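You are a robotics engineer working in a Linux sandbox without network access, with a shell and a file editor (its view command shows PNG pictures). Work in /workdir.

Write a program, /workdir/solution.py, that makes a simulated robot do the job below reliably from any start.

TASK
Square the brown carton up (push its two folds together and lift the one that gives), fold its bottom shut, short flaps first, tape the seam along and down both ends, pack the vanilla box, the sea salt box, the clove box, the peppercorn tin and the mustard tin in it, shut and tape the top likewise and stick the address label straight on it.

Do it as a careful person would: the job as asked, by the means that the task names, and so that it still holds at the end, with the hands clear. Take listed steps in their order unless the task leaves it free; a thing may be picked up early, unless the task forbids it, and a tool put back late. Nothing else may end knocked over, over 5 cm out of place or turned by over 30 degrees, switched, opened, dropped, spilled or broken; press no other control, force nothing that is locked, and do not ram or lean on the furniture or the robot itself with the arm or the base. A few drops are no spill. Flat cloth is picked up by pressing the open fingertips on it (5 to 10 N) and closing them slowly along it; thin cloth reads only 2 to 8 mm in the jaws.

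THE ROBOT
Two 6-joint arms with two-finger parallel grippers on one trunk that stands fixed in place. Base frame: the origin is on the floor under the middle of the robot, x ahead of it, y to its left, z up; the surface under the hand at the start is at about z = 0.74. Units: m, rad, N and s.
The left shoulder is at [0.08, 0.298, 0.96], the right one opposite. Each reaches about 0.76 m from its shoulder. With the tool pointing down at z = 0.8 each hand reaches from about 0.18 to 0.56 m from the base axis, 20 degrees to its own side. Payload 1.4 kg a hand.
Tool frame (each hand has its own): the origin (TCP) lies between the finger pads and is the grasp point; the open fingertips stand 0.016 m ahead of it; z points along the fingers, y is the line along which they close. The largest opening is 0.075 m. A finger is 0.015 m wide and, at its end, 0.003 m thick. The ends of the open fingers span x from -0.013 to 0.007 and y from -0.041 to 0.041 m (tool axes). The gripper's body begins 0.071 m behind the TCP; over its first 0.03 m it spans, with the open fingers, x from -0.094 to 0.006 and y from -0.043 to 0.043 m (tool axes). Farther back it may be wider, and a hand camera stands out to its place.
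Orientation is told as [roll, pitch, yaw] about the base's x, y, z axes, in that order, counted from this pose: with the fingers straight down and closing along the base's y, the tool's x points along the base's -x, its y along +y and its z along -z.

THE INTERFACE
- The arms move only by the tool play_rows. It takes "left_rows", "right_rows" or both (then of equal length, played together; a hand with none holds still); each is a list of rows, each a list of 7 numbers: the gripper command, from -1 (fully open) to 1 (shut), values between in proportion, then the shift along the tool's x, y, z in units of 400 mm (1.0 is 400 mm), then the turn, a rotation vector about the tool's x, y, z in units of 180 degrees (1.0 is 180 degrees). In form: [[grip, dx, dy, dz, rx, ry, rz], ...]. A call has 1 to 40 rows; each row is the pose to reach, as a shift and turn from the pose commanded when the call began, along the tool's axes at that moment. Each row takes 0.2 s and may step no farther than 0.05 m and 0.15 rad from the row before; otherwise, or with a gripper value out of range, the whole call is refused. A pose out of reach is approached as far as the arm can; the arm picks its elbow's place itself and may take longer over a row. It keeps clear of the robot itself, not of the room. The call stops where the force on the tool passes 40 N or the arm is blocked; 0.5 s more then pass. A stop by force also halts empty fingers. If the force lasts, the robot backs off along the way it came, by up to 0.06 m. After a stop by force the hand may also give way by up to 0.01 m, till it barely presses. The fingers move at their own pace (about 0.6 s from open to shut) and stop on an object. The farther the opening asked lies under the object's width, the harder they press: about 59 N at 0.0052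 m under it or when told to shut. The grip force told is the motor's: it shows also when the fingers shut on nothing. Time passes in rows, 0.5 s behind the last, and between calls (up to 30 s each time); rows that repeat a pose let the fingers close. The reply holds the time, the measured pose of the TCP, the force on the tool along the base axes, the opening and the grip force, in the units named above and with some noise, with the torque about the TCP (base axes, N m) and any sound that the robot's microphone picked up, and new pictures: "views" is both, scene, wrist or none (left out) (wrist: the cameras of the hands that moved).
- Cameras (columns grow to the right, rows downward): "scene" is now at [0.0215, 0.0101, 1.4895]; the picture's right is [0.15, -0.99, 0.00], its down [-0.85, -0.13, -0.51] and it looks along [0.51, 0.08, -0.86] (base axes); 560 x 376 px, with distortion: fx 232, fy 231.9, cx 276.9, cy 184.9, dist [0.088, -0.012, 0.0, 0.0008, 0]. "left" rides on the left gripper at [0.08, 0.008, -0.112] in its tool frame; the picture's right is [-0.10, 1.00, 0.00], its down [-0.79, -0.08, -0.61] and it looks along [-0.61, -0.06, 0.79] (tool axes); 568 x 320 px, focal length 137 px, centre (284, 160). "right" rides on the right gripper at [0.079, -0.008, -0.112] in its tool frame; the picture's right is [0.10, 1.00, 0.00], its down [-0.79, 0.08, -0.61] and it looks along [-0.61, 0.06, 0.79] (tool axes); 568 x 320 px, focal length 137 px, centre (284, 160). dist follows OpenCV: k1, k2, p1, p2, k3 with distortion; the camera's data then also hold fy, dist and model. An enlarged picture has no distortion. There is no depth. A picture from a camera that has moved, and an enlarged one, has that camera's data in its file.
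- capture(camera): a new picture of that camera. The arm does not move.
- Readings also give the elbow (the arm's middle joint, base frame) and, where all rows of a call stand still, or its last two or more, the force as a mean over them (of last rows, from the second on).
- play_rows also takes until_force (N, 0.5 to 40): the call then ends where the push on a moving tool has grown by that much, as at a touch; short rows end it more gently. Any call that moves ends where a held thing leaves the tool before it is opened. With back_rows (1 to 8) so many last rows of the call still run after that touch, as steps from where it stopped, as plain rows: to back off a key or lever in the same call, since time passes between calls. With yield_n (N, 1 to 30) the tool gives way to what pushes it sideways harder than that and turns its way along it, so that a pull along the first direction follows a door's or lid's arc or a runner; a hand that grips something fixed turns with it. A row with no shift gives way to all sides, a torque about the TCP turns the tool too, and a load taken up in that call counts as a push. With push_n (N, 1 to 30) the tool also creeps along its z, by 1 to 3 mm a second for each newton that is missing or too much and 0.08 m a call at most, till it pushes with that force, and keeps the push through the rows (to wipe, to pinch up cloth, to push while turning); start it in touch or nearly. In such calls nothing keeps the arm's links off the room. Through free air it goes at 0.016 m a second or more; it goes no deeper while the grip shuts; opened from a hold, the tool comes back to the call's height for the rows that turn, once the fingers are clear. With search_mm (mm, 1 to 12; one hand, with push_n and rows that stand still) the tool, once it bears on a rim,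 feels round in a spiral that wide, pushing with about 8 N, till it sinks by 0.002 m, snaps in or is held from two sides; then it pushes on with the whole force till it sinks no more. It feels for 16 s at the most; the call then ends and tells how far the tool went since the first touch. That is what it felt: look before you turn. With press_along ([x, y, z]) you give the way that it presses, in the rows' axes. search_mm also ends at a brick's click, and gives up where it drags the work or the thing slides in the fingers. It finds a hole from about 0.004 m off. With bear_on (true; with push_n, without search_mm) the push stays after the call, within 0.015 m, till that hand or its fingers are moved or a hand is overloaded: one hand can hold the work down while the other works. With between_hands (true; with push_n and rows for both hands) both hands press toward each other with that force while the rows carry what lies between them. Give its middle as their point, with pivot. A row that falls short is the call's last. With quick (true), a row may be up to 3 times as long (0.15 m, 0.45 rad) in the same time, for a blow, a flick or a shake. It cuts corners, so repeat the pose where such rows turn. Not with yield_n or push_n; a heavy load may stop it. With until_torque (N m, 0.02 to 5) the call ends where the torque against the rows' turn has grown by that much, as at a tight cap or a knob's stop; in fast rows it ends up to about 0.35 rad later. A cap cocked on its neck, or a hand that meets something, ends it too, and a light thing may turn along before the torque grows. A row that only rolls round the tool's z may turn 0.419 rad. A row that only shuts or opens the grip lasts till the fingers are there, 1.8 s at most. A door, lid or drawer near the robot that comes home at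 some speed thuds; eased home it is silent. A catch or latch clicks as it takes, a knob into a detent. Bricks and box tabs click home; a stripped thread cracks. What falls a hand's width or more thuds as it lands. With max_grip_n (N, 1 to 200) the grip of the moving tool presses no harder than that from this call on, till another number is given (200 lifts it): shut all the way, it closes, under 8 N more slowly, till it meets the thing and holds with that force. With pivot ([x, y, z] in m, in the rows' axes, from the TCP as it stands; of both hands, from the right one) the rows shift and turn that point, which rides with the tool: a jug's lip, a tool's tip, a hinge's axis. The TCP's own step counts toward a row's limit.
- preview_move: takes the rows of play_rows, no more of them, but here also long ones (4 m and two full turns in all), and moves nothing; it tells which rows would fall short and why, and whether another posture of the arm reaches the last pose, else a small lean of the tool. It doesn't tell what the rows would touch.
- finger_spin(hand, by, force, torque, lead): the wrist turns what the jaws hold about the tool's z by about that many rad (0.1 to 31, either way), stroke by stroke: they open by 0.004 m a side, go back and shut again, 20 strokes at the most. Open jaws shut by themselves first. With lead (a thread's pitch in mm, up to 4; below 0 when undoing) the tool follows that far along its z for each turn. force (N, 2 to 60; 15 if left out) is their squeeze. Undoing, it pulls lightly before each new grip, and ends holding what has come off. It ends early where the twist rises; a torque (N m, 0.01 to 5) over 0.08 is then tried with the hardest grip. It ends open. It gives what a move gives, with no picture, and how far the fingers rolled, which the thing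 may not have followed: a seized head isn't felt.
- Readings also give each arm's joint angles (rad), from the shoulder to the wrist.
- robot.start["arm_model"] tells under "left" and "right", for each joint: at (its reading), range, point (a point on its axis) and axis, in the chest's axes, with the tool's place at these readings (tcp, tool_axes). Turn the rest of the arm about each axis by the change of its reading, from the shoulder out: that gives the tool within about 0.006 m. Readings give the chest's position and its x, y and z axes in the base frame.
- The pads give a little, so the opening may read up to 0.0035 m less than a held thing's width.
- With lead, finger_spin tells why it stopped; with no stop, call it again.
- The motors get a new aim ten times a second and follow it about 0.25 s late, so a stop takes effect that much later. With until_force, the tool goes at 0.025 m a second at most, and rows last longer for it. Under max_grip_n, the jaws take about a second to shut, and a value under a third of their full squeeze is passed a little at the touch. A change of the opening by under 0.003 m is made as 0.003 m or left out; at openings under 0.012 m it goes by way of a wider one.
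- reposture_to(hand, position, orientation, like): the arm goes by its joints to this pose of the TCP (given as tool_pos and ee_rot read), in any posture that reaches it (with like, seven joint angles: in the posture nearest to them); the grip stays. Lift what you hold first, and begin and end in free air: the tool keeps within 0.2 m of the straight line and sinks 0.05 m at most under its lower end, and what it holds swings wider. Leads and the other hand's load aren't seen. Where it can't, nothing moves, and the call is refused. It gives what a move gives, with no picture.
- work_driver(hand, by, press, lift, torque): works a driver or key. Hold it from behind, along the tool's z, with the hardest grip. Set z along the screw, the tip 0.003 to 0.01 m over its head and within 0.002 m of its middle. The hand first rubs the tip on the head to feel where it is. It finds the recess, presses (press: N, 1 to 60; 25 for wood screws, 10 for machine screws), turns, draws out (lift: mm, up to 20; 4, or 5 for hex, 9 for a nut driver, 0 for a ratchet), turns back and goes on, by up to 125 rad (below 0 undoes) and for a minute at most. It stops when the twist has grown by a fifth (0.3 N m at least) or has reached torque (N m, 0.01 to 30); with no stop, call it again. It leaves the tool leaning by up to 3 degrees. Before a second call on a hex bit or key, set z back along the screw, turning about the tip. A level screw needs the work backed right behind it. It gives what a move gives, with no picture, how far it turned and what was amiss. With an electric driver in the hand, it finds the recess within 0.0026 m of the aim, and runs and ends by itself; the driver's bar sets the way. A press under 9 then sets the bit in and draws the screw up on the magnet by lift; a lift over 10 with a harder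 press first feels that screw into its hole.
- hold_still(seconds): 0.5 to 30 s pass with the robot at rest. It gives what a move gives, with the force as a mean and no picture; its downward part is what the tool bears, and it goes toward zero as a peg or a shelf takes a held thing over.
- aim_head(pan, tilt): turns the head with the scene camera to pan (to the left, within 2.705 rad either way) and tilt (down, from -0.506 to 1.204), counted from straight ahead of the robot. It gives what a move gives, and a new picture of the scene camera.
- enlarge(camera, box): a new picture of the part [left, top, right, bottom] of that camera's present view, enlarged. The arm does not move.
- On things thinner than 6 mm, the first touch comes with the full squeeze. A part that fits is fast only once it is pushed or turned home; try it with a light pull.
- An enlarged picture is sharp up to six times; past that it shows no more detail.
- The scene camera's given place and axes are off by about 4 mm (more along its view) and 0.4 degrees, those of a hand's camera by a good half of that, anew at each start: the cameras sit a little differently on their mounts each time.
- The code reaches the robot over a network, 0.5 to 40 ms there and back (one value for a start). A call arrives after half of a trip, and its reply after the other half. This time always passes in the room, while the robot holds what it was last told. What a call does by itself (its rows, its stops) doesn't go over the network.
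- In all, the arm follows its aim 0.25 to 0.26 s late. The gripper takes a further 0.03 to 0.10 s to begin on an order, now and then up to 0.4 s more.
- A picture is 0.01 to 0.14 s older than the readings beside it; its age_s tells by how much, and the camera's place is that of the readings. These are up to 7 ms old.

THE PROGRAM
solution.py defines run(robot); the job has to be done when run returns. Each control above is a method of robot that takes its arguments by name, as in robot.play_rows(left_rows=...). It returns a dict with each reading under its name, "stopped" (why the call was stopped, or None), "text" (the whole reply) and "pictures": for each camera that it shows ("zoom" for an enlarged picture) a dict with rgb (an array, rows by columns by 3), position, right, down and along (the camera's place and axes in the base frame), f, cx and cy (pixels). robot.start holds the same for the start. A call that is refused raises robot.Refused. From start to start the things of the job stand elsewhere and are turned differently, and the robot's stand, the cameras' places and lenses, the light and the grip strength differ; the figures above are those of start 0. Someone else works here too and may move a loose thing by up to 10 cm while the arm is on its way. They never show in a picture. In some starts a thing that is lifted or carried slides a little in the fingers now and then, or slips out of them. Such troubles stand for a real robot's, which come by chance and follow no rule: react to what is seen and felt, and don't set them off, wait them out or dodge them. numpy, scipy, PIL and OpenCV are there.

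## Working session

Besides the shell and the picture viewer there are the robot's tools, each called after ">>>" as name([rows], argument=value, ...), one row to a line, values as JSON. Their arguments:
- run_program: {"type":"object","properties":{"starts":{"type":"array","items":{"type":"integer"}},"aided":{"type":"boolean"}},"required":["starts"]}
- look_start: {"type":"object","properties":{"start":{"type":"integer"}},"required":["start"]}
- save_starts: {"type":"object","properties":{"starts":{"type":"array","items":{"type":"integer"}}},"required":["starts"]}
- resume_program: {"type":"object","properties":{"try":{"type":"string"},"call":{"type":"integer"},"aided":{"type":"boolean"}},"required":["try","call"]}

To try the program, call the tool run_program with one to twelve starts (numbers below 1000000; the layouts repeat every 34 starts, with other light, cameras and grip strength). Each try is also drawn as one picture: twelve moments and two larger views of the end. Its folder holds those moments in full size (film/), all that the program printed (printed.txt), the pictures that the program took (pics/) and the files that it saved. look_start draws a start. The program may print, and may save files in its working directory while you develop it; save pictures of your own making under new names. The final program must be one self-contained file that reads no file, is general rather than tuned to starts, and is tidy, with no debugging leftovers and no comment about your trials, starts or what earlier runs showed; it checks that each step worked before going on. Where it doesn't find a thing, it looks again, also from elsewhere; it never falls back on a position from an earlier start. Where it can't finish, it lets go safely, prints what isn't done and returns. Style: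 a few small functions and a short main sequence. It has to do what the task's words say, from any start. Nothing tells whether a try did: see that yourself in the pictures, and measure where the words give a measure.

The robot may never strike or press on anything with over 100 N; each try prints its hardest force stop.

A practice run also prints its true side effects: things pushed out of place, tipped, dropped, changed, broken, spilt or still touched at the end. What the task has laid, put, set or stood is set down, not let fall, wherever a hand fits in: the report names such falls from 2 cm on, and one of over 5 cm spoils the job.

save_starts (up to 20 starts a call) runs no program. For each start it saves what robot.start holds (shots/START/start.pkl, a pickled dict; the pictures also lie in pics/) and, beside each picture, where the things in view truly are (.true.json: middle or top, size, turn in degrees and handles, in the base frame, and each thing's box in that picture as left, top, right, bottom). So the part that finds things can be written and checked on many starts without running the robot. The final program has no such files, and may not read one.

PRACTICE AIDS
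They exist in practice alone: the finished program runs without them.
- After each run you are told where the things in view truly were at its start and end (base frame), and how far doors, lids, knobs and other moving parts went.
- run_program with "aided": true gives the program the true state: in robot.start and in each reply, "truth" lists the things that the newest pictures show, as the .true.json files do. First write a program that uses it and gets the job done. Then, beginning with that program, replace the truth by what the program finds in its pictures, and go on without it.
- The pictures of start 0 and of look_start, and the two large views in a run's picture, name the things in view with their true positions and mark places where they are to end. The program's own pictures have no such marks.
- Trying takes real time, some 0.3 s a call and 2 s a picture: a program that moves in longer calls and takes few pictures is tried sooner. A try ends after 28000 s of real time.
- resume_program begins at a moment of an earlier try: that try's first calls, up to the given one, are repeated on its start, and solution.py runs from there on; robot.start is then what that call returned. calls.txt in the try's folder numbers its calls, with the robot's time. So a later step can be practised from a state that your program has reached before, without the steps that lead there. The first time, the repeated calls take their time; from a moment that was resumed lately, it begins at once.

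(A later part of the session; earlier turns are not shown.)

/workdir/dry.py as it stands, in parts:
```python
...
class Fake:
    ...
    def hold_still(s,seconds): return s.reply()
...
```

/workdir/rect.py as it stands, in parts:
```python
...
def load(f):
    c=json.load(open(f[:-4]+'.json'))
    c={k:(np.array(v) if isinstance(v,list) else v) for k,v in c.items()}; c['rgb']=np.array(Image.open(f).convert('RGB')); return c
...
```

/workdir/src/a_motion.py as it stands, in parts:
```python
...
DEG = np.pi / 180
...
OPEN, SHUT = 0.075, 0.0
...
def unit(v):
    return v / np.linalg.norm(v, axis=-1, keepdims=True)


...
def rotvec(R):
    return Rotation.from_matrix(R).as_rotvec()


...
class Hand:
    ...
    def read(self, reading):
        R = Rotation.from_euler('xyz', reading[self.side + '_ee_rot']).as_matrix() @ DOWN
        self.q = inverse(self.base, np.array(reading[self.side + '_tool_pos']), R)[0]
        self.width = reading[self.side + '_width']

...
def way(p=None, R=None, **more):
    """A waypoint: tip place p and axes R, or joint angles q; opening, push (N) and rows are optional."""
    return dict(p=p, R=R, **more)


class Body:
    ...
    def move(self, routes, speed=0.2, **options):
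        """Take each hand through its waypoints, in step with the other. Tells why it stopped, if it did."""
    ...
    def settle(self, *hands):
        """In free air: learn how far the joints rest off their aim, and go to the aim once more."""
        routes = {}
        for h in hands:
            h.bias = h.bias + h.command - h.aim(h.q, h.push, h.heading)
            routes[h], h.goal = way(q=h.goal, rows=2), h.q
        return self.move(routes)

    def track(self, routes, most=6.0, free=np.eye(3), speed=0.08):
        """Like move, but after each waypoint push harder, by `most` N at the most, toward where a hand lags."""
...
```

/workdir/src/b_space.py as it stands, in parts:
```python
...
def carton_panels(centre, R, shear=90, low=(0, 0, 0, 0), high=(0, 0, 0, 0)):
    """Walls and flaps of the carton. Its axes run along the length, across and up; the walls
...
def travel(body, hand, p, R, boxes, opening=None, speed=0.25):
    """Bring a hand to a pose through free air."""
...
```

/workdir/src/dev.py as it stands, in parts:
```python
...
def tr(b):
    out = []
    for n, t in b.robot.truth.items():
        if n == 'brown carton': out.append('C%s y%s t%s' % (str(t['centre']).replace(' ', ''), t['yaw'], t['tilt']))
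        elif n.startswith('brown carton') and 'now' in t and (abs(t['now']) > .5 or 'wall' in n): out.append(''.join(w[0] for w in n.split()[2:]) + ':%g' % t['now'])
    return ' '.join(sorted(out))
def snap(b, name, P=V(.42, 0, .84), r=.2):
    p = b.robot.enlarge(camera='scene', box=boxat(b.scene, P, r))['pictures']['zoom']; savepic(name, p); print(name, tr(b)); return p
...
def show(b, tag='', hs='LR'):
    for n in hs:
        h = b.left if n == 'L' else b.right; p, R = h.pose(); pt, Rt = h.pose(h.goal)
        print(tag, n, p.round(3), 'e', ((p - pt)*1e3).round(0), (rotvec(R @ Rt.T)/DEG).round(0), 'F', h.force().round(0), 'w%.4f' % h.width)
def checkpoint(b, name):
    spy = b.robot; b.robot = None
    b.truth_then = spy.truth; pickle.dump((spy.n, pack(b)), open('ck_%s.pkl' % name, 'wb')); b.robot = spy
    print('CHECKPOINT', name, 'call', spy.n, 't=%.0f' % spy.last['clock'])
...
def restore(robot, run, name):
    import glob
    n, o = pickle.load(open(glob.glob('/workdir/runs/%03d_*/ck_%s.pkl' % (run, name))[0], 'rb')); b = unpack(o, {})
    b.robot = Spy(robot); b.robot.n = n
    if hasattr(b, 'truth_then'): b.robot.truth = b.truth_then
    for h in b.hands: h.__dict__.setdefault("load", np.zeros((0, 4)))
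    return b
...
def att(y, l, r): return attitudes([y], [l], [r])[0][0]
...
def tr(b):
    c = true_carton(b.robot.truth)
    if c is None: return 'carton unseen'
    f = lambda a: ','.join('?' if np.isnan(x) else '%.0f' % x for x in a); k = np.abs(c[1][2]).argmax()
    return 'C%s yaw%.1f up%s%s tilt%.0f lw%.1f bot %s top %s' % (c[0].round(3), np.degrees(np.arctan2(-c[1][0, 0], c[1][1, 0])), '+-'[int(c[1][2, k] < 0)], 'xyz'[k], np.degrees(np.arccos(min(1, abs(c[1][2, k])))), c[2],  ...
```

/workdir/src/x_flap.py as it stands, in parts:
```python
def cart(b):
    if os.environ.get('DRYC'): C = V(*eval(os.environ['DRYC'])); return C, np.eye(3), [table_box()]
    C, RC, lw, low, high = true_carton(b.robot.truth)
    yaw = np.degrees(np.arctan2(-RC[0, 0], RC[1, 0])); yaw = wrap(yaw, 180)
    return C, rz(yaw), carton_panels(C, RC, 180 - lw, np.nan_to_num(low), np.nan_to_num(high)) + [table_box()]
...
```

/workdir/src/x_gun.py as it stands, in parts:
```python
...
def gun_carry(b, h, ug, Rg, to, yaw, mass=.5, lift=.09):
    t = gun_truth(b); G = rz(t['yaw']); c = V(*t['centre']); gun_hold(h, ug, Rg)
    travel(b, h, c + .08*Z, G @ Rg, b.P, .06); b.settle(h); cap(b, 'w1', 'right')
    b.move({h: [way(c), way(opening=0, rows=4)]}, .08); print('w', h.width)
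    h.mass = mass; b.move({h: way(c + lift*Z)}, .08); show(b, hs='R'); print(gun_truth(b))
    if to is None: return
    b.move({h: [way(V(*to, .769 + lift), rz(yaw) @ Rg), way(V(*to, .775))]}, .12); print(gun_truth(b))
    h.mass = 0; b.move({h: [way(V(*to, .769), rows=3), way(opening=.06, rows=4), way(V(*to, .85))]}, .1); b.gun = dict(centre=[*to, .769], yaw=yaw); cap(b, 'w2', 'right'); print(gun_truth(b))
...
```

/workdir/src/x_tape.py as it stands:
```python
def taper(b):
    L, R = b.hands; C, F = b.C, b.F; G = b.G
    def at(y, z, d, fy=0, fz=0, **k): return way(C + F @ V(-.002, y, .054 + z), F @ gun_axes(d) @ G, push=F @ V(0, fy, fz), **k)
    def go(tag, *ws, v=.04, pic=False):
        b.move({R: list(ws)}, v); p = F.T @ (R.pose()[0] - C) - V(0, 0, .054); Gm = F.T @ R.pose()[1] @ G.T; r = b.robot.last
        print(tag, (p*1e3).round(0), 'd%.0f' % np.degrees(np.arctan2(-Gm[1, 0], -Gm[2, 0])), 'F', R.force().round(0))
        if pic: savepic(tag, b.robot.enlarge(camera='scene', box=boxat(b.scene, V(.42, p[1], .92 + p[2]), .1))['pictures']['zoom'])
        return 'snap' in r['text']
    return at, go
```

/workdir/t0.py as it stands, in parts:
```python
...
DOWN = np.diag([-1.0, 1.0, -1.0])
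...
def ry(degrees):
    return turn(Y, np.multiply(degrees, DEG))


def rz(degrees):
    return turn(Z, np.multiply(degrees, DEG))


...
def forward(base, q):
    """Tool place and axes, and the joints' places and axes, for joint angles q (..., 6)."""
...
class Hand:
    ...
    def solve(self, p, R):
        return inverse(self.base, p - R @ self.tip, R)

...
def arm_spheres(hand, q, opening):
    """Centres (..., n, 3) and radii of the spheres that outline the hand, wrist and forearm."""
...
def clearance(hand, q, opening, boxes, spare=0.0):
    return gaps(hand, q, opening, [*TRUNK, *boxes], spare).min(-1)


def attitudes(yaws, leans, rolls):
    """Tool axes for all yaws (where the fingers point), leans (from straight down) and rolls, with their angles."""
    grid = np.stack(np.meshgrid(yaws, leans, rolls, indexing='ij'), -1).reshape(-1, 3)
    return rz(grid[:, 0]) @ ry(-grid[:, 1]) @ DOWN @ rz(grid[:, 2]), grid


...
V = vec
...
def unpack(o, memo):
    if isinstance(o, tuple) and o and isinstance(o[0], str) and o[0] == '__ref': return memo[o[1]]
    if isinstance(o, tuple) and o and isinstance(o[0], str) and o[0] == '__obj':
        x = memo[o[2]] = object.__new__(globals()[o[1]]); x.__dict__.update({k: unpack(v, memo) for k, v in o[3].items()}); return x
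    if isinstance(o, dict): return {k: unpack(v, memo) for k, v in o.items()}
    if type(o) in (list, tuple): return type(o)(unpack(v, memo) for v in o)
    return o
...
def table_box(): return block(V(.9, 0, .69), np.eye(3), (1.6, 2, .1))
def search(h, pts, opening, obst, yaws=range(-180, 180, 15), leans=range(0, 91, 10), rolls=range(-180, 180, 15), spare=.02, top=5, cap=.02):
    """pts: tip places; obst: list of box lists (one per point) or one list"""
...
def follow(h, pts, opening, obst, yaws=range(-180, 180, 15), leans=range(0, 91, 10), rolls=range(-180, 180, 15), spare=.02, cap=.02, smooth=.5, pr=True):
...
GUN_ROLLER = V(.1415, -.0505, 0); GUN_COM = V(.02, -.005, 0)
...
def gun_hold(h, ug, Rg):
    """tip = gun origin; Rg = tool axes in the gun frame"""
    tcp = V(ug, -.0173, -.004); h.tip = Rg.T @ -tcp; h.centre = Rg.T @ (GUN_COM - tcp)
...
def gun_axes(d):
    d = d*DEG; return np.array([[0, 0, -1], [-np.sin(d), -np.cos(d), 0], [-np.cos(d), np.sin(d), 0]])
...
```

```bash
cd /workdir; cat > t.py <<'E'
from t0 import *
n,o=pickle.load(open('runs/036_start30/ck_over.pkl','rb')); b=unpack(o,{})
L,R=b.hands; L.tip=V(0,0,.016)
GS=np.array([(u,-.0173,0,.018) for u in np.arange(-.145,-.03,.025)]+[(.035+.03*np.cos(a),.009+.03*np.sin(a),0,.033) for a in np.arange(0,6.2,1.05)]+[(.1415,-.0505,w,.013) for w in (-.018,0,.018)]+[(.11,-.025,w,.02) for w in (-.012,.012)])
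def full(h,q,op):
    c,r=arm_spheres(h,q,op); j=forward(h.base,q)[2]; t=np.linspace(0,1,6)[:,None]
    return np.concatenate([c,j[...,1:2,:]+t*(j[...,2:3,:]-j[...,1:2,:])],-2),np.concatenate([r,np.full(6,.045)])
PATH=[(0,.012,10),(.05,.012,25),(.1,.012,45),(.12,0,55),(.12,-.05,55),(.135,-.05,25)]
for beta in (8,):
  G=ry(-beta)@DOWN@rz(180); gun_hold(R,-.052,G); R.load=np.column_stack([GS[:,:3]@G+R.tip,GS[:,3]]); R.tip=R.tip+G.T@GUN_ROLLER
  for yaw in (25,35,45,55,65):
    for y in (.05,0,-.05):
      s=''
      for x in (.44,.47,.5):
        res=[]
        for top in (.92,.848):
            C=V(x,y,top); F=rz(yaw)
            q,m=R.solve(np.array([C+F@V(0,a,z) for a,z,d in PATH]),np.array([F@gun_axes(d)@G for a,z,d in PATH]))
            cr=clearance(R,q,.022,[table_box()]).min()
            c,r=full(R,q,.022); k=np.r_[0:len(r)-40:5,len(r)-40:len(r)]; c=c[:,k].reshape(-1,3); r=np.tile(r[k],len(PATH))
            Rs,g=attitudes(yaw+np.arange(-210,-119,15),range(30,71,10),(-20,0,20))
            best=(-1,)
            for py in (0,.05):
                ql,ml=L.solve(C+F@V(.05,py,0),Rs); ok=np.flatnonzero(ml>.08)
                if not len(ok): continue
                cl,rl=full(L,ql[ok],.03); k=np.r_[0:len(rl)-30:5,len(rl)-30:len(rl)]; cl=cl[:,k]; rl=rl[k]
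                far=np.linalg.norm(cl[0]-(C+F@V(.05,py,0)),axis=1)>.03
                d=(np.linalg.norm(cl[:,far,None]-c,axis=-1)-rl[far,None]-r).min((1,2)); i=d.argmax()
                best=max(best,(d[i],py,*g[ok[i]]))
            res.append('m%.2f c%3.0f L%3.0f'%(m.min(),cr*1e3,best[0]*1e3)+(' y%d'%best[2] if len(best)>1 else ''))
        s+=' | '+' ; '.join(res)
      print(yaw,'%5.2f'%y,s)
E
python t.py
```

```text
25  0.05  | m0.14 c 31 L-54 y-95 ; m0.45 c 31 L-44 y-95 | m0.01 c 44 L-55 y-95 ; m0.37 c 45 L-30 y-95 | m-0.16 c 59 L-56 y-95 ; m0.20 c 45 L-29 y-95
25  0.00  | m0.49 c 35 L-36 y-95 ; m0.49 c 36 L-18 y-95 | m0.55 c 49 L-36 y-95 ; m0.55 c 45 L-21 y-95 | m0.60 c 62 L-33 y-95 ; m0.60 c 45 L-24 y-95
25 -0.05  | m0.52 c 40 L-28 y-95 ; m0.52 c 40 L -9 y-95 | m0.57 c 56 L-26 y-95 ; m0.57 c 44 L-20 y-95 | m0.63 c 69 L-26 y-95 ; m0.63 c 45 L-26 y-95
35  0.05  | m0.57 c 19 L-23 y-85 ; m0.57 c 19 L -7 y-85 | m0.63 c 33 L-26 y-85 ; m0.63 c 34 L -9 y-85 | m0.68 c 47 L-30 y-85 ; m0.68 c 43 L -9 y-85
35  0.00  | m0.58 c 23 L-21 y-85 ; m0.58 c 23 L  3 y-85 | m0.65 c 38 L-22 y-85 ; m0.65 c 39 L -8 y-85 | m0.71 c 54 L-24 y-85 ; m0.71 c 43 L-12 y-85
35 -0.05  | m0.60 c 28 L -6 y-100 ; m0.60 c 27 L  5 y-100 | m0.67 c 45 L-19 y-100 ; m0.60 c 42 L -5 y-100 | m0.74 c 61 L-24 y-85 ; m0.61 c 42 L-10 y-100
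45  0.05  | m0.53 c 11 L-15 y-90 ; m0.53 c 10 L  9 y-90 | m0.60 c 26 L-15 y-75 ; m0.60 c 26 L  8 y-90 | m0.66 c 42 L-14 y-75 ; m0.66 c 41 L -4 y-75
45  0.00  | m0.55 c 14 L  7 y-90 ; m0.55 c 13 L 16 y-90 | m0.62 c 32 L  4 y-90 ; m0.56 c 31 L 15 y-90 | m0.69 c 48 L -2 y-90 ; m0.57 c 41 L 11 y-90
45 -0.05  | m0.56 c 17 L 28 y-90 ; m0.44 c 14 L 29 y-90 | m0.64 c 38 L 20 y-90 ; m0.44 c 35 L 29 y-90 | m0.72 c 57 L  9 y-90 ; m0.45 c 41 L 26 y-90
55  0.05  | m0.51 c  5 L 13 y-65 ; m0.51 c  5 L 12 y-65 | m0.59 c 24 L 17 y-80 ; m0.51 c 18 L 20 y-80 | m0.66 c 42 L 16 y-80 ; m0.52 c 39 L 22 y-80
55  0.00  | m0.53 c  8 L 29 y-80 ; m0.40 c  8 L 31 y-95 | m0.61 c 29 L 29 y-80 ; m0.40 c 18 L 30 y-95 | m0.69 c 50 L 29 y-80 ; m0.41 c 39 L 29 y-80
55 -0.05  | m0.54 c 13 L 37 y-110 ; m0.30 c 12 L 37 y-110 | m0.62 c 37 L 37 y-110 ; m0.30 c 18 L 37 y-110 | m0.65 c 59 L 33 y-95 ; m0.31 c 39 L 37 y-110
65  0.05  | m0.52 c  7 L 37 y-100 ; m0.36 c  6 L 37 y-100 | m0.60 c 28 L 37 y-100 ; m0.37 c 13 L 37 y-100 | m0.68 c 48 L 36 y-100 ; m0.38 c 29 L 37 y-100
65  0.00  | m0.53 c  9 L 37 y-100 ; m0.26 c  9 L 37 y-100 | m0.57 c 36 L 37 y-100 ; m0.27 c 13 L 37 y-100 | m0.60 c 59 L 37 y-100 ; m0.28 c 29 L 37 y-100
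65 -0.05  | m0.37 c 19 L 37 y-100 ; m0.17 c 12 L 40 y-115 | m0.39 c 48 L 37 y-100 ; m0.18 c 13 L 40 y-115 | m0.42 c 73 L 37 y-100 ; m0.19 c 29 L 37 y-100
```

```bash
cd /workdir
cat > src/x_spin.py <<'E'
def spin(b, to, yaw, dz=.02, squeeze=5):
    L, R = b.hands; C, F, P = cart(b); y0 = np.degrees(rotvec(F)[2])
    def at(h, t, gap=0., push=0., **k):
        y = y0 + t*(yaw - y0); Ft = rz(y); c = C + t*(V(*to, C[2]) - C)
        A = att(-90 + y*.9, 58, 0) if h is L else att(80 + y*.3, 58, 0)
        return way(c + Ft @ V(0, h.sign*(.1085 + gap), dz), A, push=-push*h.sign*(Ft @ Y), **k)
    for h in b.hands:
        h.tip = V(.004, 0, .016); w = at(h, 0, .03); travel(b, h, w['p'], w['R'], P, 0)
    b.settle(L, R)
    b.move({h: [at(h, 0), at(h, 0, 0, squeeze, rows=3)] for h in b.hands}, .05); print(tr(b))
    b.move({h: [at(h, t, 0, squeeze) for t in np.linspace(0, 1, 8)[1:]] for h in b.hands}, .08); show(b); print(tr(b))
    b.move({h: [at(h, 1, 0, 0), at(h, 1, .04)] for h in b.hands}, .05); snap(b, 'spun', V(*to, .87))
def long_flaps(b, hold=30):
    L, R = b.hands; C, F, P = cart(b); L.tip = R.tip = V(.004, 0, .016)
    def at(h, th, off=None):
        r = np.interp(th, [0, 30, 90], [.062, .064, .056])
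        if off is None: off = np.interp(th, [0, 45, 90], [.008, .004, .002]) if h is L else .003
        return C + F @ V(h.sign*(.075 - r*np.sin(th*DEG) + off*np.cos(th*DEG)), 0, .0505 + r*np.cos(th*DEG) + off*np.sin(th*DEG))
    A = lambda h, t: F @ att(0, np.interp(t, [10, 55], [48, 60]), 0) if h is R else att(-88, 56, 0)
    def arc(h, a, c): return [way(at(h, t), A(h, t), push=min(t/4, 5)*(F @ V(-h.sign*np.cos(t*DEG), 0, -np.sin(t*DEG)*min(1, t/60)))) for t in np.arange(a, c + 1, 8.5)]
    travel(b, R, at(R, 0, .025), A(R, 0), P, OPEN); travel(b, L, at(L, 0, .035), A(L, 0), P, 0); b.settle(L, R)
    mv = b.move
    def spy(*a, **k): r = mv(*a, **k); print(tr(b)[:30], tr(b)[-30:]); return r
    b.move = spy; b.track({h: arc(h, 5, 90) for h in b.hands}); del b.move
    b.move({h: way(push=(0, 0, -6.5)) for h in b.hands}); print('long', tr(b)); show(b)
    snap(b, 'long', C)
    b.robot.hold_still(seconds=hold)
    b.move({h: [way(at(h, t), push=(0, 0, 0)) for t in (80, 65, 50)] + [way(C + F @ V(.06*h.sign, 0, .14))] for h in b.hands}, .1); print('  out', tr(b))
def hold_flaps(b, y=.06, force=12):
    L, R = b.hands; C, F, P = cart(b); L.tip = V(0, 0, .016)
    travel(b, L, C + F @ V(0, y, .12), F @ att(-90, 45, 0), P, .05); b.settle(L)
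    b.move({L: [way(C + F @ V(0, y, .056), push=(0, 0, -8)), way(push=(0, 0, -force))]}, .05); print('held', tr(b)); show(b, hs='L')
E
cat > src/e10.py <<'E'
def run(robot):
    b = restore(robot, 29, 'short'); L, R = b.hands
    spin(b, (.47, -.02), 55)
    if os.environ.get('DRY'): os.environ['DRYC'] = '(.47,-.02,.866,55)'
    checkpoint(b, 'spun')
    long_flaps(b)
    b.move({R: way((.33, -.3, 1.08), att(0, 50, 0))})
    hold_flaps(b); b.gun = dict(centre=[.494, -.498, .769], yaw=5); b.C, b.F, b.P = C, F, P = cart(b)
    gun_carry(b, R, -.075, ry(-18) @ DOWN, (.38, -.46), 55, lift=.05)
    G = ry(-8) @ DOWN @ rz(180)
    gun_carry(b, R, -.052, G, None, 0, lift=.12)
    R.tip = R.tip + G.T @ GUN_ROLLER; b.G = G
    q = R.solve(C + F @ V(0, -.15, .08), F @ gun_axes(-5) @ G)[0]
    b.move({R: way(q=q)}, .12); b.settle(R); show(b)
    snap(b, 'a1', V(.5, -.1, .95), .2)
    checkpoint(b, 'gun')
E
sed -i "s/    if os.environ.get('DRYC').*/    if os.environ.get('DRYC'): C = V(*eval(os.environ['DRYC'])); return C[:3], rz(C[3]), [table_box()]/" src/x_flap.py
./mk.sh a_motion.py b_space.py dev.py x_flap.py x_spin.py x_gun.py x_tape.py e10.py; DRY=1 W=.022 python dry.py 30 | tail -4
```

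```text
Traceback (most recent call last):
  File "/workdir/dry.py", line 40, in <module>
    G['run'](f); print('DRY OK t=%.0f'%f.t)
    ~~~~~~~~^^^
  File "/workdir/solution.py", line 608, in run
    spin(b, (.47, -.02), 55)
    ~~~~^^^^^^^^^^^^^^^^^^^^
  File "/workdir/solution.py", line 558, in spin
    b.move({h: [at(h, 1, 0, 0), at(h, 1, .04)] for h in b.hands}, .05); snap(b, 'spun', V(*to, .87))
    ~~~~~~^^^^^^^^^^^^^^^^^^^^^^^^^^^^^^^^^^^^^^^^^^^^^^^^^^^^^^^^^^^^
  File "/workdir/solution.py", line 190, in move
    states[h] += self.steps(h, states[h][-1], points[h], count)
                 ~~~~~~~~~~^^^^^^^^^^^^^^^^^^^^^^^^^^^^^^^^^^^^
  File "/workdir/solution.py", line 165, in steps
    raise Failed('the %s hand cannot reach %s' % (hand.side, p1.round(3)))
<run_path>.Failed: the right hand cannot reach [ 0.592 -0.105  0.886]
```

```bash
cd /workdir; ./mk.sh a_motion.py b_space.py dev.py x_flap.py x_gun.py x_tape.py; cp solution.py t0.py; cat > t.py <<'E'
from t0 import *
n,o=pickle.load(open('runs/036_start30/ck_over.pkl','rb')); b=unpack(o,{})
L,R=b.hands; L.tip=R.tip=V(.004,0,.016)
for zc,low in ((.866,(0,0,0,0)),(.7955,(90,90,90,90))):
  for xf in (0,-.03):
    pts=[];ob=[]
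    for t in np.linspace(0,1,4):
        F=rz(55*t); C=V(.44+.03*t,-.02,zc); pts.append(C+F@V(xf,-.1085,.025)); ob.append(carton_panels(C,F@rz(90),90,low,(0,90,0,90))+[table_box()])
    pts.append(pts[-1]+F@V(0,-.025,0)); ob.append(ob[-1])
    print(zc,xf); follow(R,pts,0,ob,yaws=range(30,130,10),leans=range(30,91,10),rolls=range(-90,91,30),spare=.03,cap=.008)
E
python t.py
```

```text
0.866 0
  att [70 70 90] clear 0.025 margin 0.44 [-0.   0.5  2.1 -0.2 -1.1  0.8]
  att [70 70 90] clear 0.023 margin 0.45 [-0.   0.6  1.9 -0.2 -1.1  0.8]
  att [70 70 90] clear 0.015 margin 0.48 [ 0.   0.7  1.7 -0.1 -1.1  0.9]
  att [70 70 90] clear 0.005 margin 0.51 [ 0.1  0.8  1.5 -0.1 -1.   0.9]
  att [70 70 90] clear 0.030 margin 0.49 [ 0.1  0.9  1.4  0.  -1.   0.9]
0.866 -0.03
  att [70 70 90] clear 0.025 margin 0.44 [-0.   0.4  2.3 -0.3 -1.1  0.8]
  att [70 70 90] clear 0.023 margin 0.44 [-0.   0.5  2.1 -0.2 -1.1  0.8]
  att [70 70 90] clear 0.015 margin 0.45 [-0.   0.7  1.8 -0.1 -1.1  0.8]
  att [70 70 90] clear 0.005 margin 0.48 [ 0.   0.8  1.6 -0.1 -1.1  0.9]
  att [70 70 90] clear 0.030 margin 0.45 [ 0.   0.9  1.5  0.  -1.1  0.8]
0.7955 0
  att [70 70 90] clear 0.025 margin 0.44 [-0.   0.7  2.2 -0.5 -1.1  0.8]
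  att [70 70 90] clear 0.023 margin 0.45 [-0.   0.8  1.9 -0.4 -1.1  0.8]
  att [70 70 90] clear 0.015 margin 0.48 [ 0.   0.9  1.7 -0.3 -1.1  0.9]
  att [70 70 90] clear 0.005 margin 0.51 [ 0.1  1.   1.5 -0.3 -1.   0.9]
  att [70 70 90] clear 0.030 margin 0.49 [ 0.1  1.1  1.4 -0.1 -1.   0.9]
0.7955 -0.03
  att [70 70 90] clear 0.025 margin 0.44 [-0.   0.7  2.3 -0.5 -1.1  0.8]
  att [70 70 90] clear 0.023 margin 0.44 [-0.   0.8  2.1 -0.4 -1.1  0.8]
  att [70 70 90] clear 0.015 margin 0.45 [-0.   0.9  1.9 -0.3 -1.1  0.8]
  att [70 70 90] clear 0.005 margin 0.48 [ 0.   1.   1.6 -0.2 -1.1  0.9]
  att [70 70 90] clear 0.030 margin 0.45 [ 0.   1.   1.5 -0.1 -1.1  0.8]
```

```bash
cd /workdir; cat > t.py <<'E'
from t0 import *
n,o=pickle.load(open('runs/036_start30/ck_over.pkl','rb')); b=unpack(o,{})
L,R=b.hands; L.tip=R.tip=V(.004,0,.016)
for zc,low in ((.866,(0,0,0,0)),(.7955,(90,90,90,90))):
  for xf in (0,-.035):
   for a in ((85,60,0),(85,70,0),(95,70,0),(90,60,30),(80,65,45)):
    F=rz(55); C=V(.47,-.02,zc); s=''
    for gap in (0,.025):
        q,m=R.solve(C+F@V(xf,-.1085-gap,.025),att(*a)); s+=' m%.2f c%.3f'%(m,clearance(R,q,0,carton_panels(C,F@rz(90),90,low,(0,90,0,90))+[table_box()],.03))
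    print(zc,xf,a,s)
E
python t.py
```

```text
0.866 0 (85, 60, 0)  m0.54 c-0.001 m0.53 c0.022
0.866 0 (85, 70, 0)  m0.37 c0.001 m0.36 c0.026
0.866 0 (95, 70, 0)  m0.29 c0.007 m-0.28 c0.022
0.866 0 (90, 60, 30)  m0.17 c0.008 m-0.33 c0.024
0.866 0 (80, 65, 45)  m0.49 c0.005 m0.47 c0.030
0.866 -0.035 (85, 60, 0)  m0.52 c0.002 m0.51 c0.023
0.866 -0.035 (85, 70, 0)  m0.35 c0.004 m0.34 c0.028
0.866 -0.035 (95, 70, 0)  m0.26 c0.007 m-0.07 c0.030
0.866 -0.035 (90, 60, 30)  m0.44 c0.008 m0.04 c0.033
0.866 -0.035 (80, 65, 45)  m0.46 c0.005 m0.45 c0.030
0.7955 0 (85, 60, 0)  m0.54 c-0.001 m0.53 c0.022
0.7955 0 (85, 70, 0)  m0.37 c0.001 m0.36 c0.026
0.7955 0 (95, 70, 0)  m0.32 c0.007 m-0.08 c0.030
0.7955 0 (90, 60, 30)  m0.43 c0.008 m-0.07 c0.033
0.7955 0 (80, 65, 45)  m0.49 c0.005 m0.47 c0.030
0.7955 -0.035 (85, 60, 0)  m0.52 c0.002 m0.51 c0.023
0.7955 -0.035 (85, 70, 0)  m0.35 c0.004 m0.34 c0.028
0.7955 -0.035 (95, 70, 0)  m0.31 c0.007 m0.21 c0.030
0.7955 -0.035 (90, 60, 30)  m0.50 c0.008 m0.35 c0.033
0.7955 -0.035 (80, 65, 45)  m0.46 c0.005 m0.45 c0.030
```

```bash
cd /workdir; python - <<'E'
s=open('src/x_spin.py').read()
s=s.replace("att(80 + y*.3, 58, 0)","att(80 + y*.14, 62, y*.35)").replace("V(0, h.sign*(.1085 + gap), dz)","V(.03*h.sign, h.sign*(.1085 + gap), dz)").replace("push=-push*h.sign*(Ft @ Y)","push=-push*h.sign*(Ft @ unit(V(.03, .1085, 0)))").replace("at(h, 1, .04)","at(h, 1, .025)")
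open('src/x_spin.py','w').write(s)
E
./mk.sh a_motion.py b_space.py dev.py x_flap.py x_spin.py x_gun.py x_tape.py e10.py; DRY=1 W=.022 python dry.py 30 | tail -4
```

```text
{'centre': [0.38, -0.46, 0.769], 'yaw': 55, 'seen': False}
a1 
CHECKPOINT gun call 90 t=70
DRY OK t=70
```

>>> resume_program(try="029_start30", call=43, aided=true)

```text
start 30: the program ran to its end; ended at 289 s after 47 calls; force stops 0; side effects: pc carton back bottom is still touched; pc carton front bottom is still touched; pc gun is still touched; picture: runs/039_start30/film.png
truly, at the start (base frame, m): brown carton middle [0.441, -0.007, 0.742], turned -90.0 degrees; vanilla box middle [0.63, 0.241, 0.753], turned 88.0 degrees; brown carton inside top [0.396, -0.007, 0.818], turned -90.0 degrees; sea salt box middle [0.624, 0.038, 0.76], turned -25.0 degrees; clove box middle [0.67, -0.112, 0.758], turned -67.0 degrees; peppercorn tin middle [0.475, 0.169, 0.76], turned 166.0 degrees; mustard tin middle [0.38, 0.342, 0.76], turned 124.0 degrees; address label middle [0.6, -0.375, 0.815], turned -90.0 degrees; brown carton back bottom flap middle [0.352, -0.157, 0.751], turned to 0.0 degrees (shut 90.0, open 0.0); brown carton back wall middle [0.441, -0.157, 0.751], turned to 178.0 degrees (shut 90.0, open 0.0); brown carton back top flap middle [0.529, -0.157, 0.751], turned to 0.0 degrees (shut 90.0, open 0.0); brown carton front bottom flap middle [0.352, -0.007, 0.742], turned to 0.0 degrees (shut 90.0, open 0.0); brown carton left bottom flap middle [0.356, 0.023, 0.748], turned to 0.0 degrees (shut 90.0, open 0.0); brown carton left wall middle [0.441, 0.023, 0.748], turned to 2.0 degrees (shut 90.0, open 0.0); brown carton left top flap middle [0.526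, 0.023, 0.748], turned to 0.0 degrees (shut 90.0, open 0.0); label feeder middle [0.626, -0.375, 0.777], turned -90.0 degrees
truly, at the end (base frame, m): brown carton middle [0.384, -0.064, 0.866], turned -47.0 degrees; vanilla box middle [0.63, 0.241, 0.753], turned 88.0 degrees; brown carton inside top [0.44, -0.012, 0.911], turned -47.0 degrees; sea salt box middle [0.624, 0.038, 0.76], turned -25.0 degrees; clove box middle [0.67, -0.112, 0.758], turned -67.0 degrees; mustard tin middle [0.38, 0.342, 0.76], turned 124.0 degrees; address label middle [0.6, -0.375, 0.815], turned -90.0 degrees; brown carton left bottom flap middle [0.394, 0.035, 0.913], turned to 90.1 degrees (shut 90.0, open 0.0); brown carton left wall middle [0.37, 0.064, 0.866], turned to 87.5 degrees (shut 90.0, open 0.0); red tape gun middle [0.586, -0.167, 1.08], turned 147.0 degrees; brown carton front bottom flap middle [0.412, -0.038, 0.917], turned to 90.3 degrees (shut 90.0, open 0.0); brown carton back bottom flap middle [0.473, 0.01, 0.917], turned to 90.3 degrees (shut 90.0, open 0.0); brown carton back wall middle [0.501, 0.036, 0.866], turned to 92.5 degrees (shut 90.0, open 0.0); brown carton right bottom flap middle [0.49, -0.063, 0.913], turned to 90.2 degrees (shut 90.0, open 0.0); brown carton left top flap middle [0.37, 0.064, 0.781], turned to -0.0 degrees (shut 90.0, open 0.0); brown carton front top flap middle [0.385, -0.063, 0.778], turned to 1.7 degrees (shut 90.0, open 0.0)
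truly, parts that move: brown carton back bottom flap turns from 90 (shut) to 0 (open) degrees: 0 at the start, 0 to 90.3 on the way, 90.3 at the end; brown carton back wall turns from 90 (shut) to 0 (open) degrees: 178 at the start, 90 to 178 on the way, 92.5 at the end; brown carton back top flap turns from 90 (shut) to 0 (open) degrees: 0 at the start, 0 to 2.1 on the way, 2.1 at the end; brown carton front bottom flap turns from 90 (shut) to 0 (open) degrees: 0 at the start, 0 to 90.3 on the way, 90.3 at the end; brown carton left bottom flap turns from 90 (shut) to 0 (open) degrees: 0 at the start, 0 to 90.1 on the way, 90.1 at the end; brown carton left wall turns from 90 (shut) to 0 (open) degrees: 2 at the start, 2 to 90 on the way, 87.5 at the end; brown carton left top flap turns from 90 (shut) to 0 (open) degrees: 0 at the start, 0 to 0 on the way, -0 at the end; brown carton right bottom flap turns from 90 (shut) to 0 (open) degrees: 88.9 at the start, 88.5 to 90.2 on the way, 90.2 at the end
C[0.423 0.002 0.866] yaw-0.2 up-z tilt0 lw87.4 bot 0,89,?,89 top ?,-0,?,0
 L [0.395 0.062 0.885] e [-4. -5. -2.] [ 0.  1. -1.] F [ 2. -2.  2.] w0.0000
 R [ 0.536 -0.104  0.888] e [-5.  3.  1.] [0. 1. 0.] F [-3.  3.  1.] w0.0000
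C[ 0.452 -0.032  0.867] yaw43.4 up-z tilt0 lw87.4 bot ?,89,0,89 top ?,-0,?,0
spun C[ 0.453 -0.032  0.866] yaw43.7 up-z tilt0 lw87.4 bot ?,89,0,89 top ?,-0,?,0
CHECKPOINT spun call 50 t=196
C[ 0.439 -0.014  0.866] yaw42. 87.4 bot 6,89,5,88 top ?,?,1,?
C[ 0.439 -0.012  0.866] yaw43. .4 bot 12,89,12,88 top ?,?,1,?
C[ 0.44  -0.012  0.866] yaw43. .4 bot 19,89,22,88 top 0,?,?,?
C[ 0.44  -0.012  0.866] yaw43. .4 bot 28,89,26,88 top 0,?,?,?
C[ 0.439 -0.012  0.866] yaw42. .4 bot 38,89,41,88 top 1,?,?,?
C[ 0.44  -0.011  0.866] yaw43. .4 bot 46,89,53,89 top 0,?,?,?
C[ 0.44  -0.011  0.866] yaw43. 4 bot 59,89,62,89 top -0,?,?,?
C[ 0.44  -0.011  0.866] yaw43. 4 bot 69,89,74,89 top -0,?,?,?
C[ 0.443 -0.008  0.866] yaw43. 4 bot 74,89,82,90 top -1,?,?,?
C[ 0.443 -0.009  0.866] yaw43. 4 bot 79,89,86,90 top -1,?,?,?
C[ 0.442 -0.009  0.866] yaw43. 4 bot 90,90,90,90 top -0,?,?,?
long C[ 0.442 -0.009  0.866] yaw43.0 up-z tilt0 lw87.4 bot 90,90,90,90 top -0,?,?,?
 L [ 0.47  -0.025  0.924] e [ 3. -6.  5.] [-0. -1. -0.] F [ 0. -2. -9.] w0.0000
 R [ 0.444 -0.041  0.926] e [5. 4. 7.] [ 1. -1. -0.] F [ 0.  0. -8.] w0.0749
long C[ 0.442 -0.009  0.866] yaw43.0 up-z tilt0 lw87.4 bot 90,90,90,90 top -0,?,?,?
  out C[ 0.441 -0.011  0.866] yaw43.1 up-z tilt0 lw87.4 bot 53,89,53,89 top 1,?,?,?
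held C[ 0.44  -0.011  0.866] yaw43.2 up-z tilt0 lw87.4 bot 90,90,90,90 top 2,-0,?,?
 L [0.393 0.038 0.923] e [-6.  4.  1.] [1. 0. 0.] F [  2.  -2. -15.] w0.0493
w 0.0217
 R [ 0.502 -0.496  0.818] e [ 8.  2. -1.] [-0. -1.  0.] F [-1.  0.  1.] w0.0217
{'centre': [0.496, -0.493, 0.815], 'yaw': 4.0, 'tilt': 0, 'seen': True}
{'centre': [0.383, -0.464, 0.779], 'yaw': 54.0, 'tilt': 1, 'seen': True}
{'centre': [0.378, -0.463, 0.769], 'yaw': 54.0, 'tilt': 0, 'seen': True}
w 0.022
 R [ 0.379 -0.464  0.889] e [ 1. -1. -0.] [ 0.  0. -0.] F [-1. -1.  1.] w0.0220
{'centre': [0.378, -0.464, 0.888], 'yaw': 54.0, 'tilt': 0, 'seen': True}
 L [0.393 0.038 0.923] e [-6.  4.  0.] [1. 1. 1.] F [  2.  -2. -15.] w0.0493
 R [ 0.543 -0.122  0.947] e [ 1. -1.  1.] [-0. -0. -0.] F [-0. -1.  1.] w0.0220
a1 C[ 0.44  -0.012  0.866] yaw43.0 up-z tilt0 lw87.5 bot 90,90,90,90 top ?,-0,?,?
CHECKPOINT gun call 90 t=289
```

```bash
cd /workdir
cat > src/e9.py <<'E'
def run(robot):
    b = restore(robot, 39, 'gun'); L, R = b.hands
    b.C, b.F, P = C, F, P = cart(b); at, go = taper(b)
    go('b0', at(-.14, -.05, -5), at(-.1205, -.05, -5), at(-.1205, -.05, -5, 8), at(-.1205, -.05, -5, 8, rows=3))
    go('b1', at(-.1205, -.006, -5, 8))
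    go('b2', at(-.1205, .0, -5, 2), at(-.115, .02, -5, 0), at(-.095, .02, -5), at(-.095, .012, -5, 0, -7))
    go('b3', at(-.02, .012, 5, 0, -7), pic=True); print(tr(b))
    top = lambda x, y, z: C + F @ V(x, y, .054 + z)
    b.move({L: [way(push=(0, 0, 0)), way(top(0, .08, .03))]}, .05)
    A = att(-92, 50, 0)
    b.move({L: [way(top(.06, .06, .05), A, opening=.02), way(top(.053, .01, .025))]}, .12); b.settle(L)
    b.move({L: [way(top(.053, .01, .003)), way(push=(0, 0, -14))]}, .05); show(b, hs='L')
    checkpoint(b, 'half')
    go('b4', at(.04, .012, 20, 0, -7), at(.102, .012, 45, 0, -7), pic=True); print(tr(b))
    go('b5', at(.105, .012, 45, 0, 0), at(.128, .012, 52), at(.132, -.012, 55)); print(tr(b))
    checkpoint(b, 'over')
    b.move({R: [at(.1205, -.012, 55), at(.1205, -.012, 55, -8)], L: [way(), way(push=F @ V(0, 6, -14))]}, .03); go('b6', way()); print(tr(b))
    go('b7', at(.1205, -.05, 55, -8), pic=True); print(tr(b))
    for d in (45, 38, 30, 22):
        if go('c%d' % d, at(.1205, -.05, d, -8), v=.03): break
    b.move({R: [way(push=(0, 0, 0)), at(.15, -.04, 30)], L: way(push=(0, 0, -10))}, .04)
    go('e', at(.15, .05, 20), at(-.1, .08, -10), v=.1); snap(b, 'd', C, .13)
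    checkpoint(b, 'cut')
E
./mk.sh a_motion.py b_space.py dev.py x_flap.py x_spin.py x_gun.py x_tape.py e9.py; W=.022 python dry.py 30 | tail -2
```

```text
CHECKPOINT cut call 114 t=39
DRY OK t=39
```

>>> resume_program(try="039_start30", call=90, aided=true)

```text
start 30: the program ran to its end; ended at 320 s after 23 calls; force stops 0; side effects: pc carton back bottom is still touched; pc gun is still touched; picture: runs/040_start30/film.png
truly, at the start (base frame, m): brown carton middle [0.441, -0.007, 0.742], turned -90.0 degrees; vanilla box middle [0.63, 0.241, 0.753], turned 88.0 degrees; brown carton inside top [0.396, -0.007, 0.818], turned -90.0 degrees; sea salt box middle [0.624, 0.038, 0.76], turned -25.0 degrees; clove box middle [0.67, -0.112, 0.758], turned -67.0 degrees; peppercorn tin middle [0.475, 0.169, 0.76], turned 166.0 degrees; mustard tin middle [0.38, 0.342, 0.76], turned 124.0 degrees; address label middle [0.6, -0.375, 0.815], turned -90.0 degrees; brown carton back bottom flap middle [0.352, -0.157, 0.751], turned to 0.0 degrees (shut 90.0, open 0.0); brown carton back wall middle [0.441, -0.157, 0.751], turned to 178.0 degrees (shut 90.0, open 0.0); brown carton back top flap middle [0.529, -0.157, 0.751], turned to 0.0 degrees (shut 90.0, open 0.0); brown carton front bottom flap middle [0.352, -0.007, 0.742], turned to 0.0 degrees (shut 90.0, open 0.0); brown carton left bottom flap middle [0.356, 0.023, 0.748], turned to 0.0 degrees (shut 90.0, open 0.0); brown carton left wall middle [0.441, 0.023, 0.748], turned to 2.0 degrees (shut 90.0, open 0.0); brown carton left top flap middle [0.526, 0.023, 0.748], turned to 0.0 degrees (shut 90.0, open 0.0); label feeder middle [0.626, -0.375, 0.777], turned -90.0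 degrees
truly, at the end (base frame, m): brown carton middle [0.384, -0.064, 0.866], turned -47.0 degrees; vanilla box middle [0.63, 0.241, 0.753], turned 88.0 degrees; brown carton inside top [0.44, -0.012, 0.911], turned -47.0 degrees; sea salt box middle [0.624, 0.038, 0.76], turned -25.0 degrees; clove box middle [0.67, -0.112, 0.758], turned -67.0 degrees; peppercorn tin middle [0.466, 0.419, 0.76], turned 167.0 degrees; mustard tin middle [0.38, 0.342, 0.76], turned 124.0 degrees; address label middle [0.6, -0.375, 0.815], turned -90.0 degrees; brown carton back bottom flap middle [0.473, 0.01, 0.917], turned to 90.3 degrees (shut 90.0, open 0.0); brown carton back wall middle [0.501, 0.036, 0.866], turned to 92.5 degrees (shut 90.0, open 0.0); red tape gun middle [0.351, 0.077, 1.07], turned -50.0 degrees; brown carton left bottom flap middle [0.395, 0.035, 0.913], turned to 90.2 degrees (shut 90.0, open 0.0); brown carton front bottom flap middle [0.412, -0.038, 0.917], turned to 90.2 degrees (shut 90.0, open 0.0); brown carton right bottom flap middle [0.491, -0.063, 0.913], turned to 90.2 degrees (shut 90.0, open 0.0); brown carton left wall middle [0.37, 0.064, 0.866], turned to 87.5 degrees (shut 90.0, open 0.0); brown carton right wall middle [0.516, -0.092, 0.866], turned to 87.5 degrees (shut 90.0, open 0.0)
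truly, parts that move: brown carton back bottom flap turns from 90 (shut) to 0 (open) degrees: 0 at the start, 0 to 90.3 on the way, 90.3 at the end; brown carton back wall turns from 90 (shut) to 0 (open) degrees: 178 at the start, 90 to 178 on the way, 92.5 at the end; brown carton back top flap turns from 90 (shut) to 0 (open) degrees: 0 at the start, 0 to 2.1 on the way, 2.1 at the end; brown carton front bottom flap turns from 90 (shut) to 0 (open) degrees: 0 at the start, 0 to 90.3 on the way, 90.2 at the end; brown carton left bottom flap turns from 90 (shut) to 0 (open) degrees: 0 at the start, 0 to 90.2 on the way, 90.2 at the end; brown carton left wall turns from 90 (shut) to 0 (open) degrees: 2 at the start, 2 to 90 on the way, 87.5 at the end; brown carton left top flap turns from 90 (shut) to 0 (open) degrees: 0 at the start, 0 to 0 on the way, -0 at the end; brown carton right bottom flap turns from 90 (shut) to 0 (open) degrees: 88.9 at the start, 88.5 to 90.2 on the way, 90.2 at the end
EACH 100 ['right hand out of reach, approached as far as the arm can: row 14 (row 14: the arm would meet the other arm; short by 0.007 m and 0.017 rad)']
SOUND 100 ['heard: rip, rip']
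b4 [-7. 76. 12.] d39 F [ 1. -0. -5.]
C[ 0.441 -0.012  0.866] yaw43.1 up-z tilt0 lw87.5 bot 90,90,90,90 top ?,?,?,?
REACH 102 ['right hand out of reach, approached as far as the arm can: row 1 (row 1: the arm would meet the other arm; short by 0.036 m and 0.105 rad)']
b5 [-7. 76. 12.] d39 F [ 1. -0. -5.]
C[ 0.441 -0.012  0.866] yaw43.1 up-z tilt0 lw87.5 bot 90,90,90,90 top ?,?,?,?
CHECKPOINT over call 102 t=313
REACH 103 ['right hand out of reach, approached as far as the arm can: row 1 (row 1: the arm would meet the other arm; short by 0.03 m and 0.087 rad)']
REACH 104 ['right hand out of reach, approached as far as the arm can: row 1 (row 1: the arm would meet the other arm; short by 0.037 m and 0.105 rad)']
b6 [-7. 77. 12.] d39 F [ 1. -0. -5.]
C[ 0.441 -0.012  0.866] yaw43.1 up-z tilt0 lw87.5 bot 90,90,90,90 top ?,?,?,?
REACH 105 ['right hand out of reach, approached as far as the arm can: row 1 (row 1: the arm would meet the other arm; short by 0.023 m and 0.087 rad)']
b7 [-7. 77. 12.] d39 F [ 1. -0. -5.]
C[ 0.441 -0.012  0.866] yaw43.1 up-z tilt0 lw87.5 bot 90,90,90,90 top ?,?,?,?
REACH 107 ['right hand out of reach, approached as far as the arm can: row 1 (row 1: the arm would meet the other arm; short by 0.029 m and 0.087 rad)']
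c45 [-7. 77. 12.] d39 F [ 1. -0. -5.]
REACH 108 ['right hand out of reach, approached as far as the arm can: row 1 (row 1: the arm would meet the other arm; short by 0.027 m and 0.087 rad)']
c38 [-7. 77. 12.] d39 F [ 1. -0. -5.]
REACH 109 ['right hand out of reach, approached as far as the arm can: row 1 (row 1: the arm would meet the other arm; short by 0.03 m and 0.087 rad)']
c30 [-7. 77. 12.] d39 F [ 1. -0. -5.]
REACH 110 ['right hand out of reach, approached as far as the arm can: row 1 (row 1: the arm would meet the other arm; short by 0.031 m and 0.087 rad)']
c22 [-7. 77. 12.] d39 F [ 1. -0. -5.]
REACH 111 ['right hand out of reach, approached as far as the arm can: row 1 (row 1: the arm would meet the other arm; short by 0.042 m and 0.105 rad)']
REACH 112 ['right hand out of reach, approached as far as the arm can: row 1 (row 1: the arm would meet the other arm; short by 0.031 m and 0.07 rad)']
e [-7. 77. 12.] d39 F [ 1. -0. -5.]
d C[ 0.441 -0.012  0.866] yaw43.1 up-z tilt0 lw87.5 bot 90,90,90,90 top ?,?,?,?
CHECKPOINT cut call 113 t=320
```

```bash
cd /workdir; head -12 runs/040_start30/printed.txt | cut -c1-150; cat > t.py <<'E'
from t0 import *
import re
def full(h,q,op):
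    c,r=arm_spheres(h,q,op); j=forward(h.base,q)[2]; t=np.linspace(0,1,6)[:,None]
    return np.concatenate([c,j[...,1:2,:]+t*(j[...,2:3,:]-j[...,1:2,:])],-2),np.concatenate([r,np.full(6,.045)])
for run,name,call in ((38,'cut',111),(38,'cut',113),(40,'over',100),(36,'over',110),(36,'over',112)):
    n,o=pickle.load(open('runs/%03d_start30/ck_%s.pkl'%(run,name),'rb')); b=unpack(o,{})
    l=[l for l in open('runs/%03d_start30/replies.txt'%run) if l.startswith('#%d '%call)][0]
    S=[]
    for h in b.hands:
        h.read({k:eval(re.search(k+r': (\[.*?\]|[\d.]+)',l).group(1)) for k in (h.side+'_tool_pos',h.side+'_ee_rot',h.side+'_width')}); h.load=np.zeros((0,4)); S.append(full(h,h.q,h.width))
    (a,ra),(c,rc)=S; d=np.linalg.norm(a[:,None]-c,axis=-1)-ra[:,None]-rc; 
    for _ in range(3):
        i,j=np.unravel_index(d.argmin(),d.shape); print(run,call,'gap %.3f'%d[i,j],'L',i-len(ra),a[i].round(2),ra[i],'R',j-len(rc),c[j].round(2),rc[j]); d[max(0,i-2):i+3]=9
E
python t.py
```

```text
SOUND 91 ['heard: rip']
b0 [  -1. -117.  -45.] d-6 F [-3.  8. -3.]
SOUND 92 ['heard: rip']
b1 [  -5. -116.  -10.] d-6 F [-5.  6.  0.]
SOUND 93 ['heard: rip']
b2 [ -9. -93.  11.] d-5 F [  2.   3. -10.]
SOUND 94 ['heard: rip, rip']
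b3 [ -3. -29.  13.] d6 F [ 2.  2. -9.]
C[ 0.441 -0.012  0.866] yaw43.0 up-z tilt0 lw87.5 bot 90,90,90,90 top ?,-0,?,?
 L [0.477 0.031 0.924] e [ 4. -1.  1.] [ 1. -1.  0.] F [  0.  -3. -17.] w0.0196
CHECKPOINT half call 99 t=309
REACH 100 ['right hand out of reach, approached as far as the arm can: row 14 (row 14: the arm would meet the other arm; short by 0.007 m and 0.017 ra
38 111 gap 0.026 L -12 [0.34 0.25 1.12] 0.042 R -30 [0.34 0.17 1.12] 0.012
38 111 gap 0.038 L -9 [0.46 0.23 1.08] 0.042 R -121 [0.43 0.15 1.09] 0.002
38 111 gap 0.046 L -1 [0.26 0.27 1.15] 0.045 R -22 [0.26 0.14 1.15] 0.038
38 113 gap 0.026 L -12 [0.34 0.25 1.12] 0.042 R -30 [0.34 0.17 1.12] 0.012
38 113 gap 0.037 L -9 [0.46 0.23 1.08] 0.042 R -121 [0.43 0.16 1.1 ] 0.002
38 113 gap 0.045 L -1 [0.26 0.27 1.15] 0.045 R -22 [0.26 0.14 1.15] 0.038
40 100 gap 0.033 L -10 [0.38 0.18 1.16] 0.042 R -120 [0.34 0.12 1.12] 0.002
40 100 gap 0.046 L -13 [0.26 0.22 1.17] 0.042 R -59 [0.24 0.14 1.15] 0.002
40 100 gap 0.054 L -1 [0.22 0.24 1.18] 0.045 R -42 [0.22 0.13 1.16] 0.012
36 110 gap 0.133 L -15 [0.39 0.18 0.98] 0.018 R -15 [0.31 0.04 1.  ] 0.018
36 110 gap 0.140 L -29 [0.48 0.13 1.  ] 0.012 R -119 [ 0.44 -0.01  1.05] 0.002
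36 110 gap 0.141 L -88 [0.47 0.1  0.95] 0.002 R -118 [ 0.45 -0.02  1.03] 0.002
36 112 gap 0.121 L -15 [0.4  0.18 0.98] 0.018 R -15 [0.31 0.05 0.99] 0.018
36 112 gap 0.129 L -29 [0.48 0.13 1.  ] 0.012 R -119 [0.44 0.01 1.05] 0.002
36 112 gap 0.130 L -88 [0.47 0.1  0.95] 0.002 R -118 [ 0.44 -0.    1.03] 0.002
```

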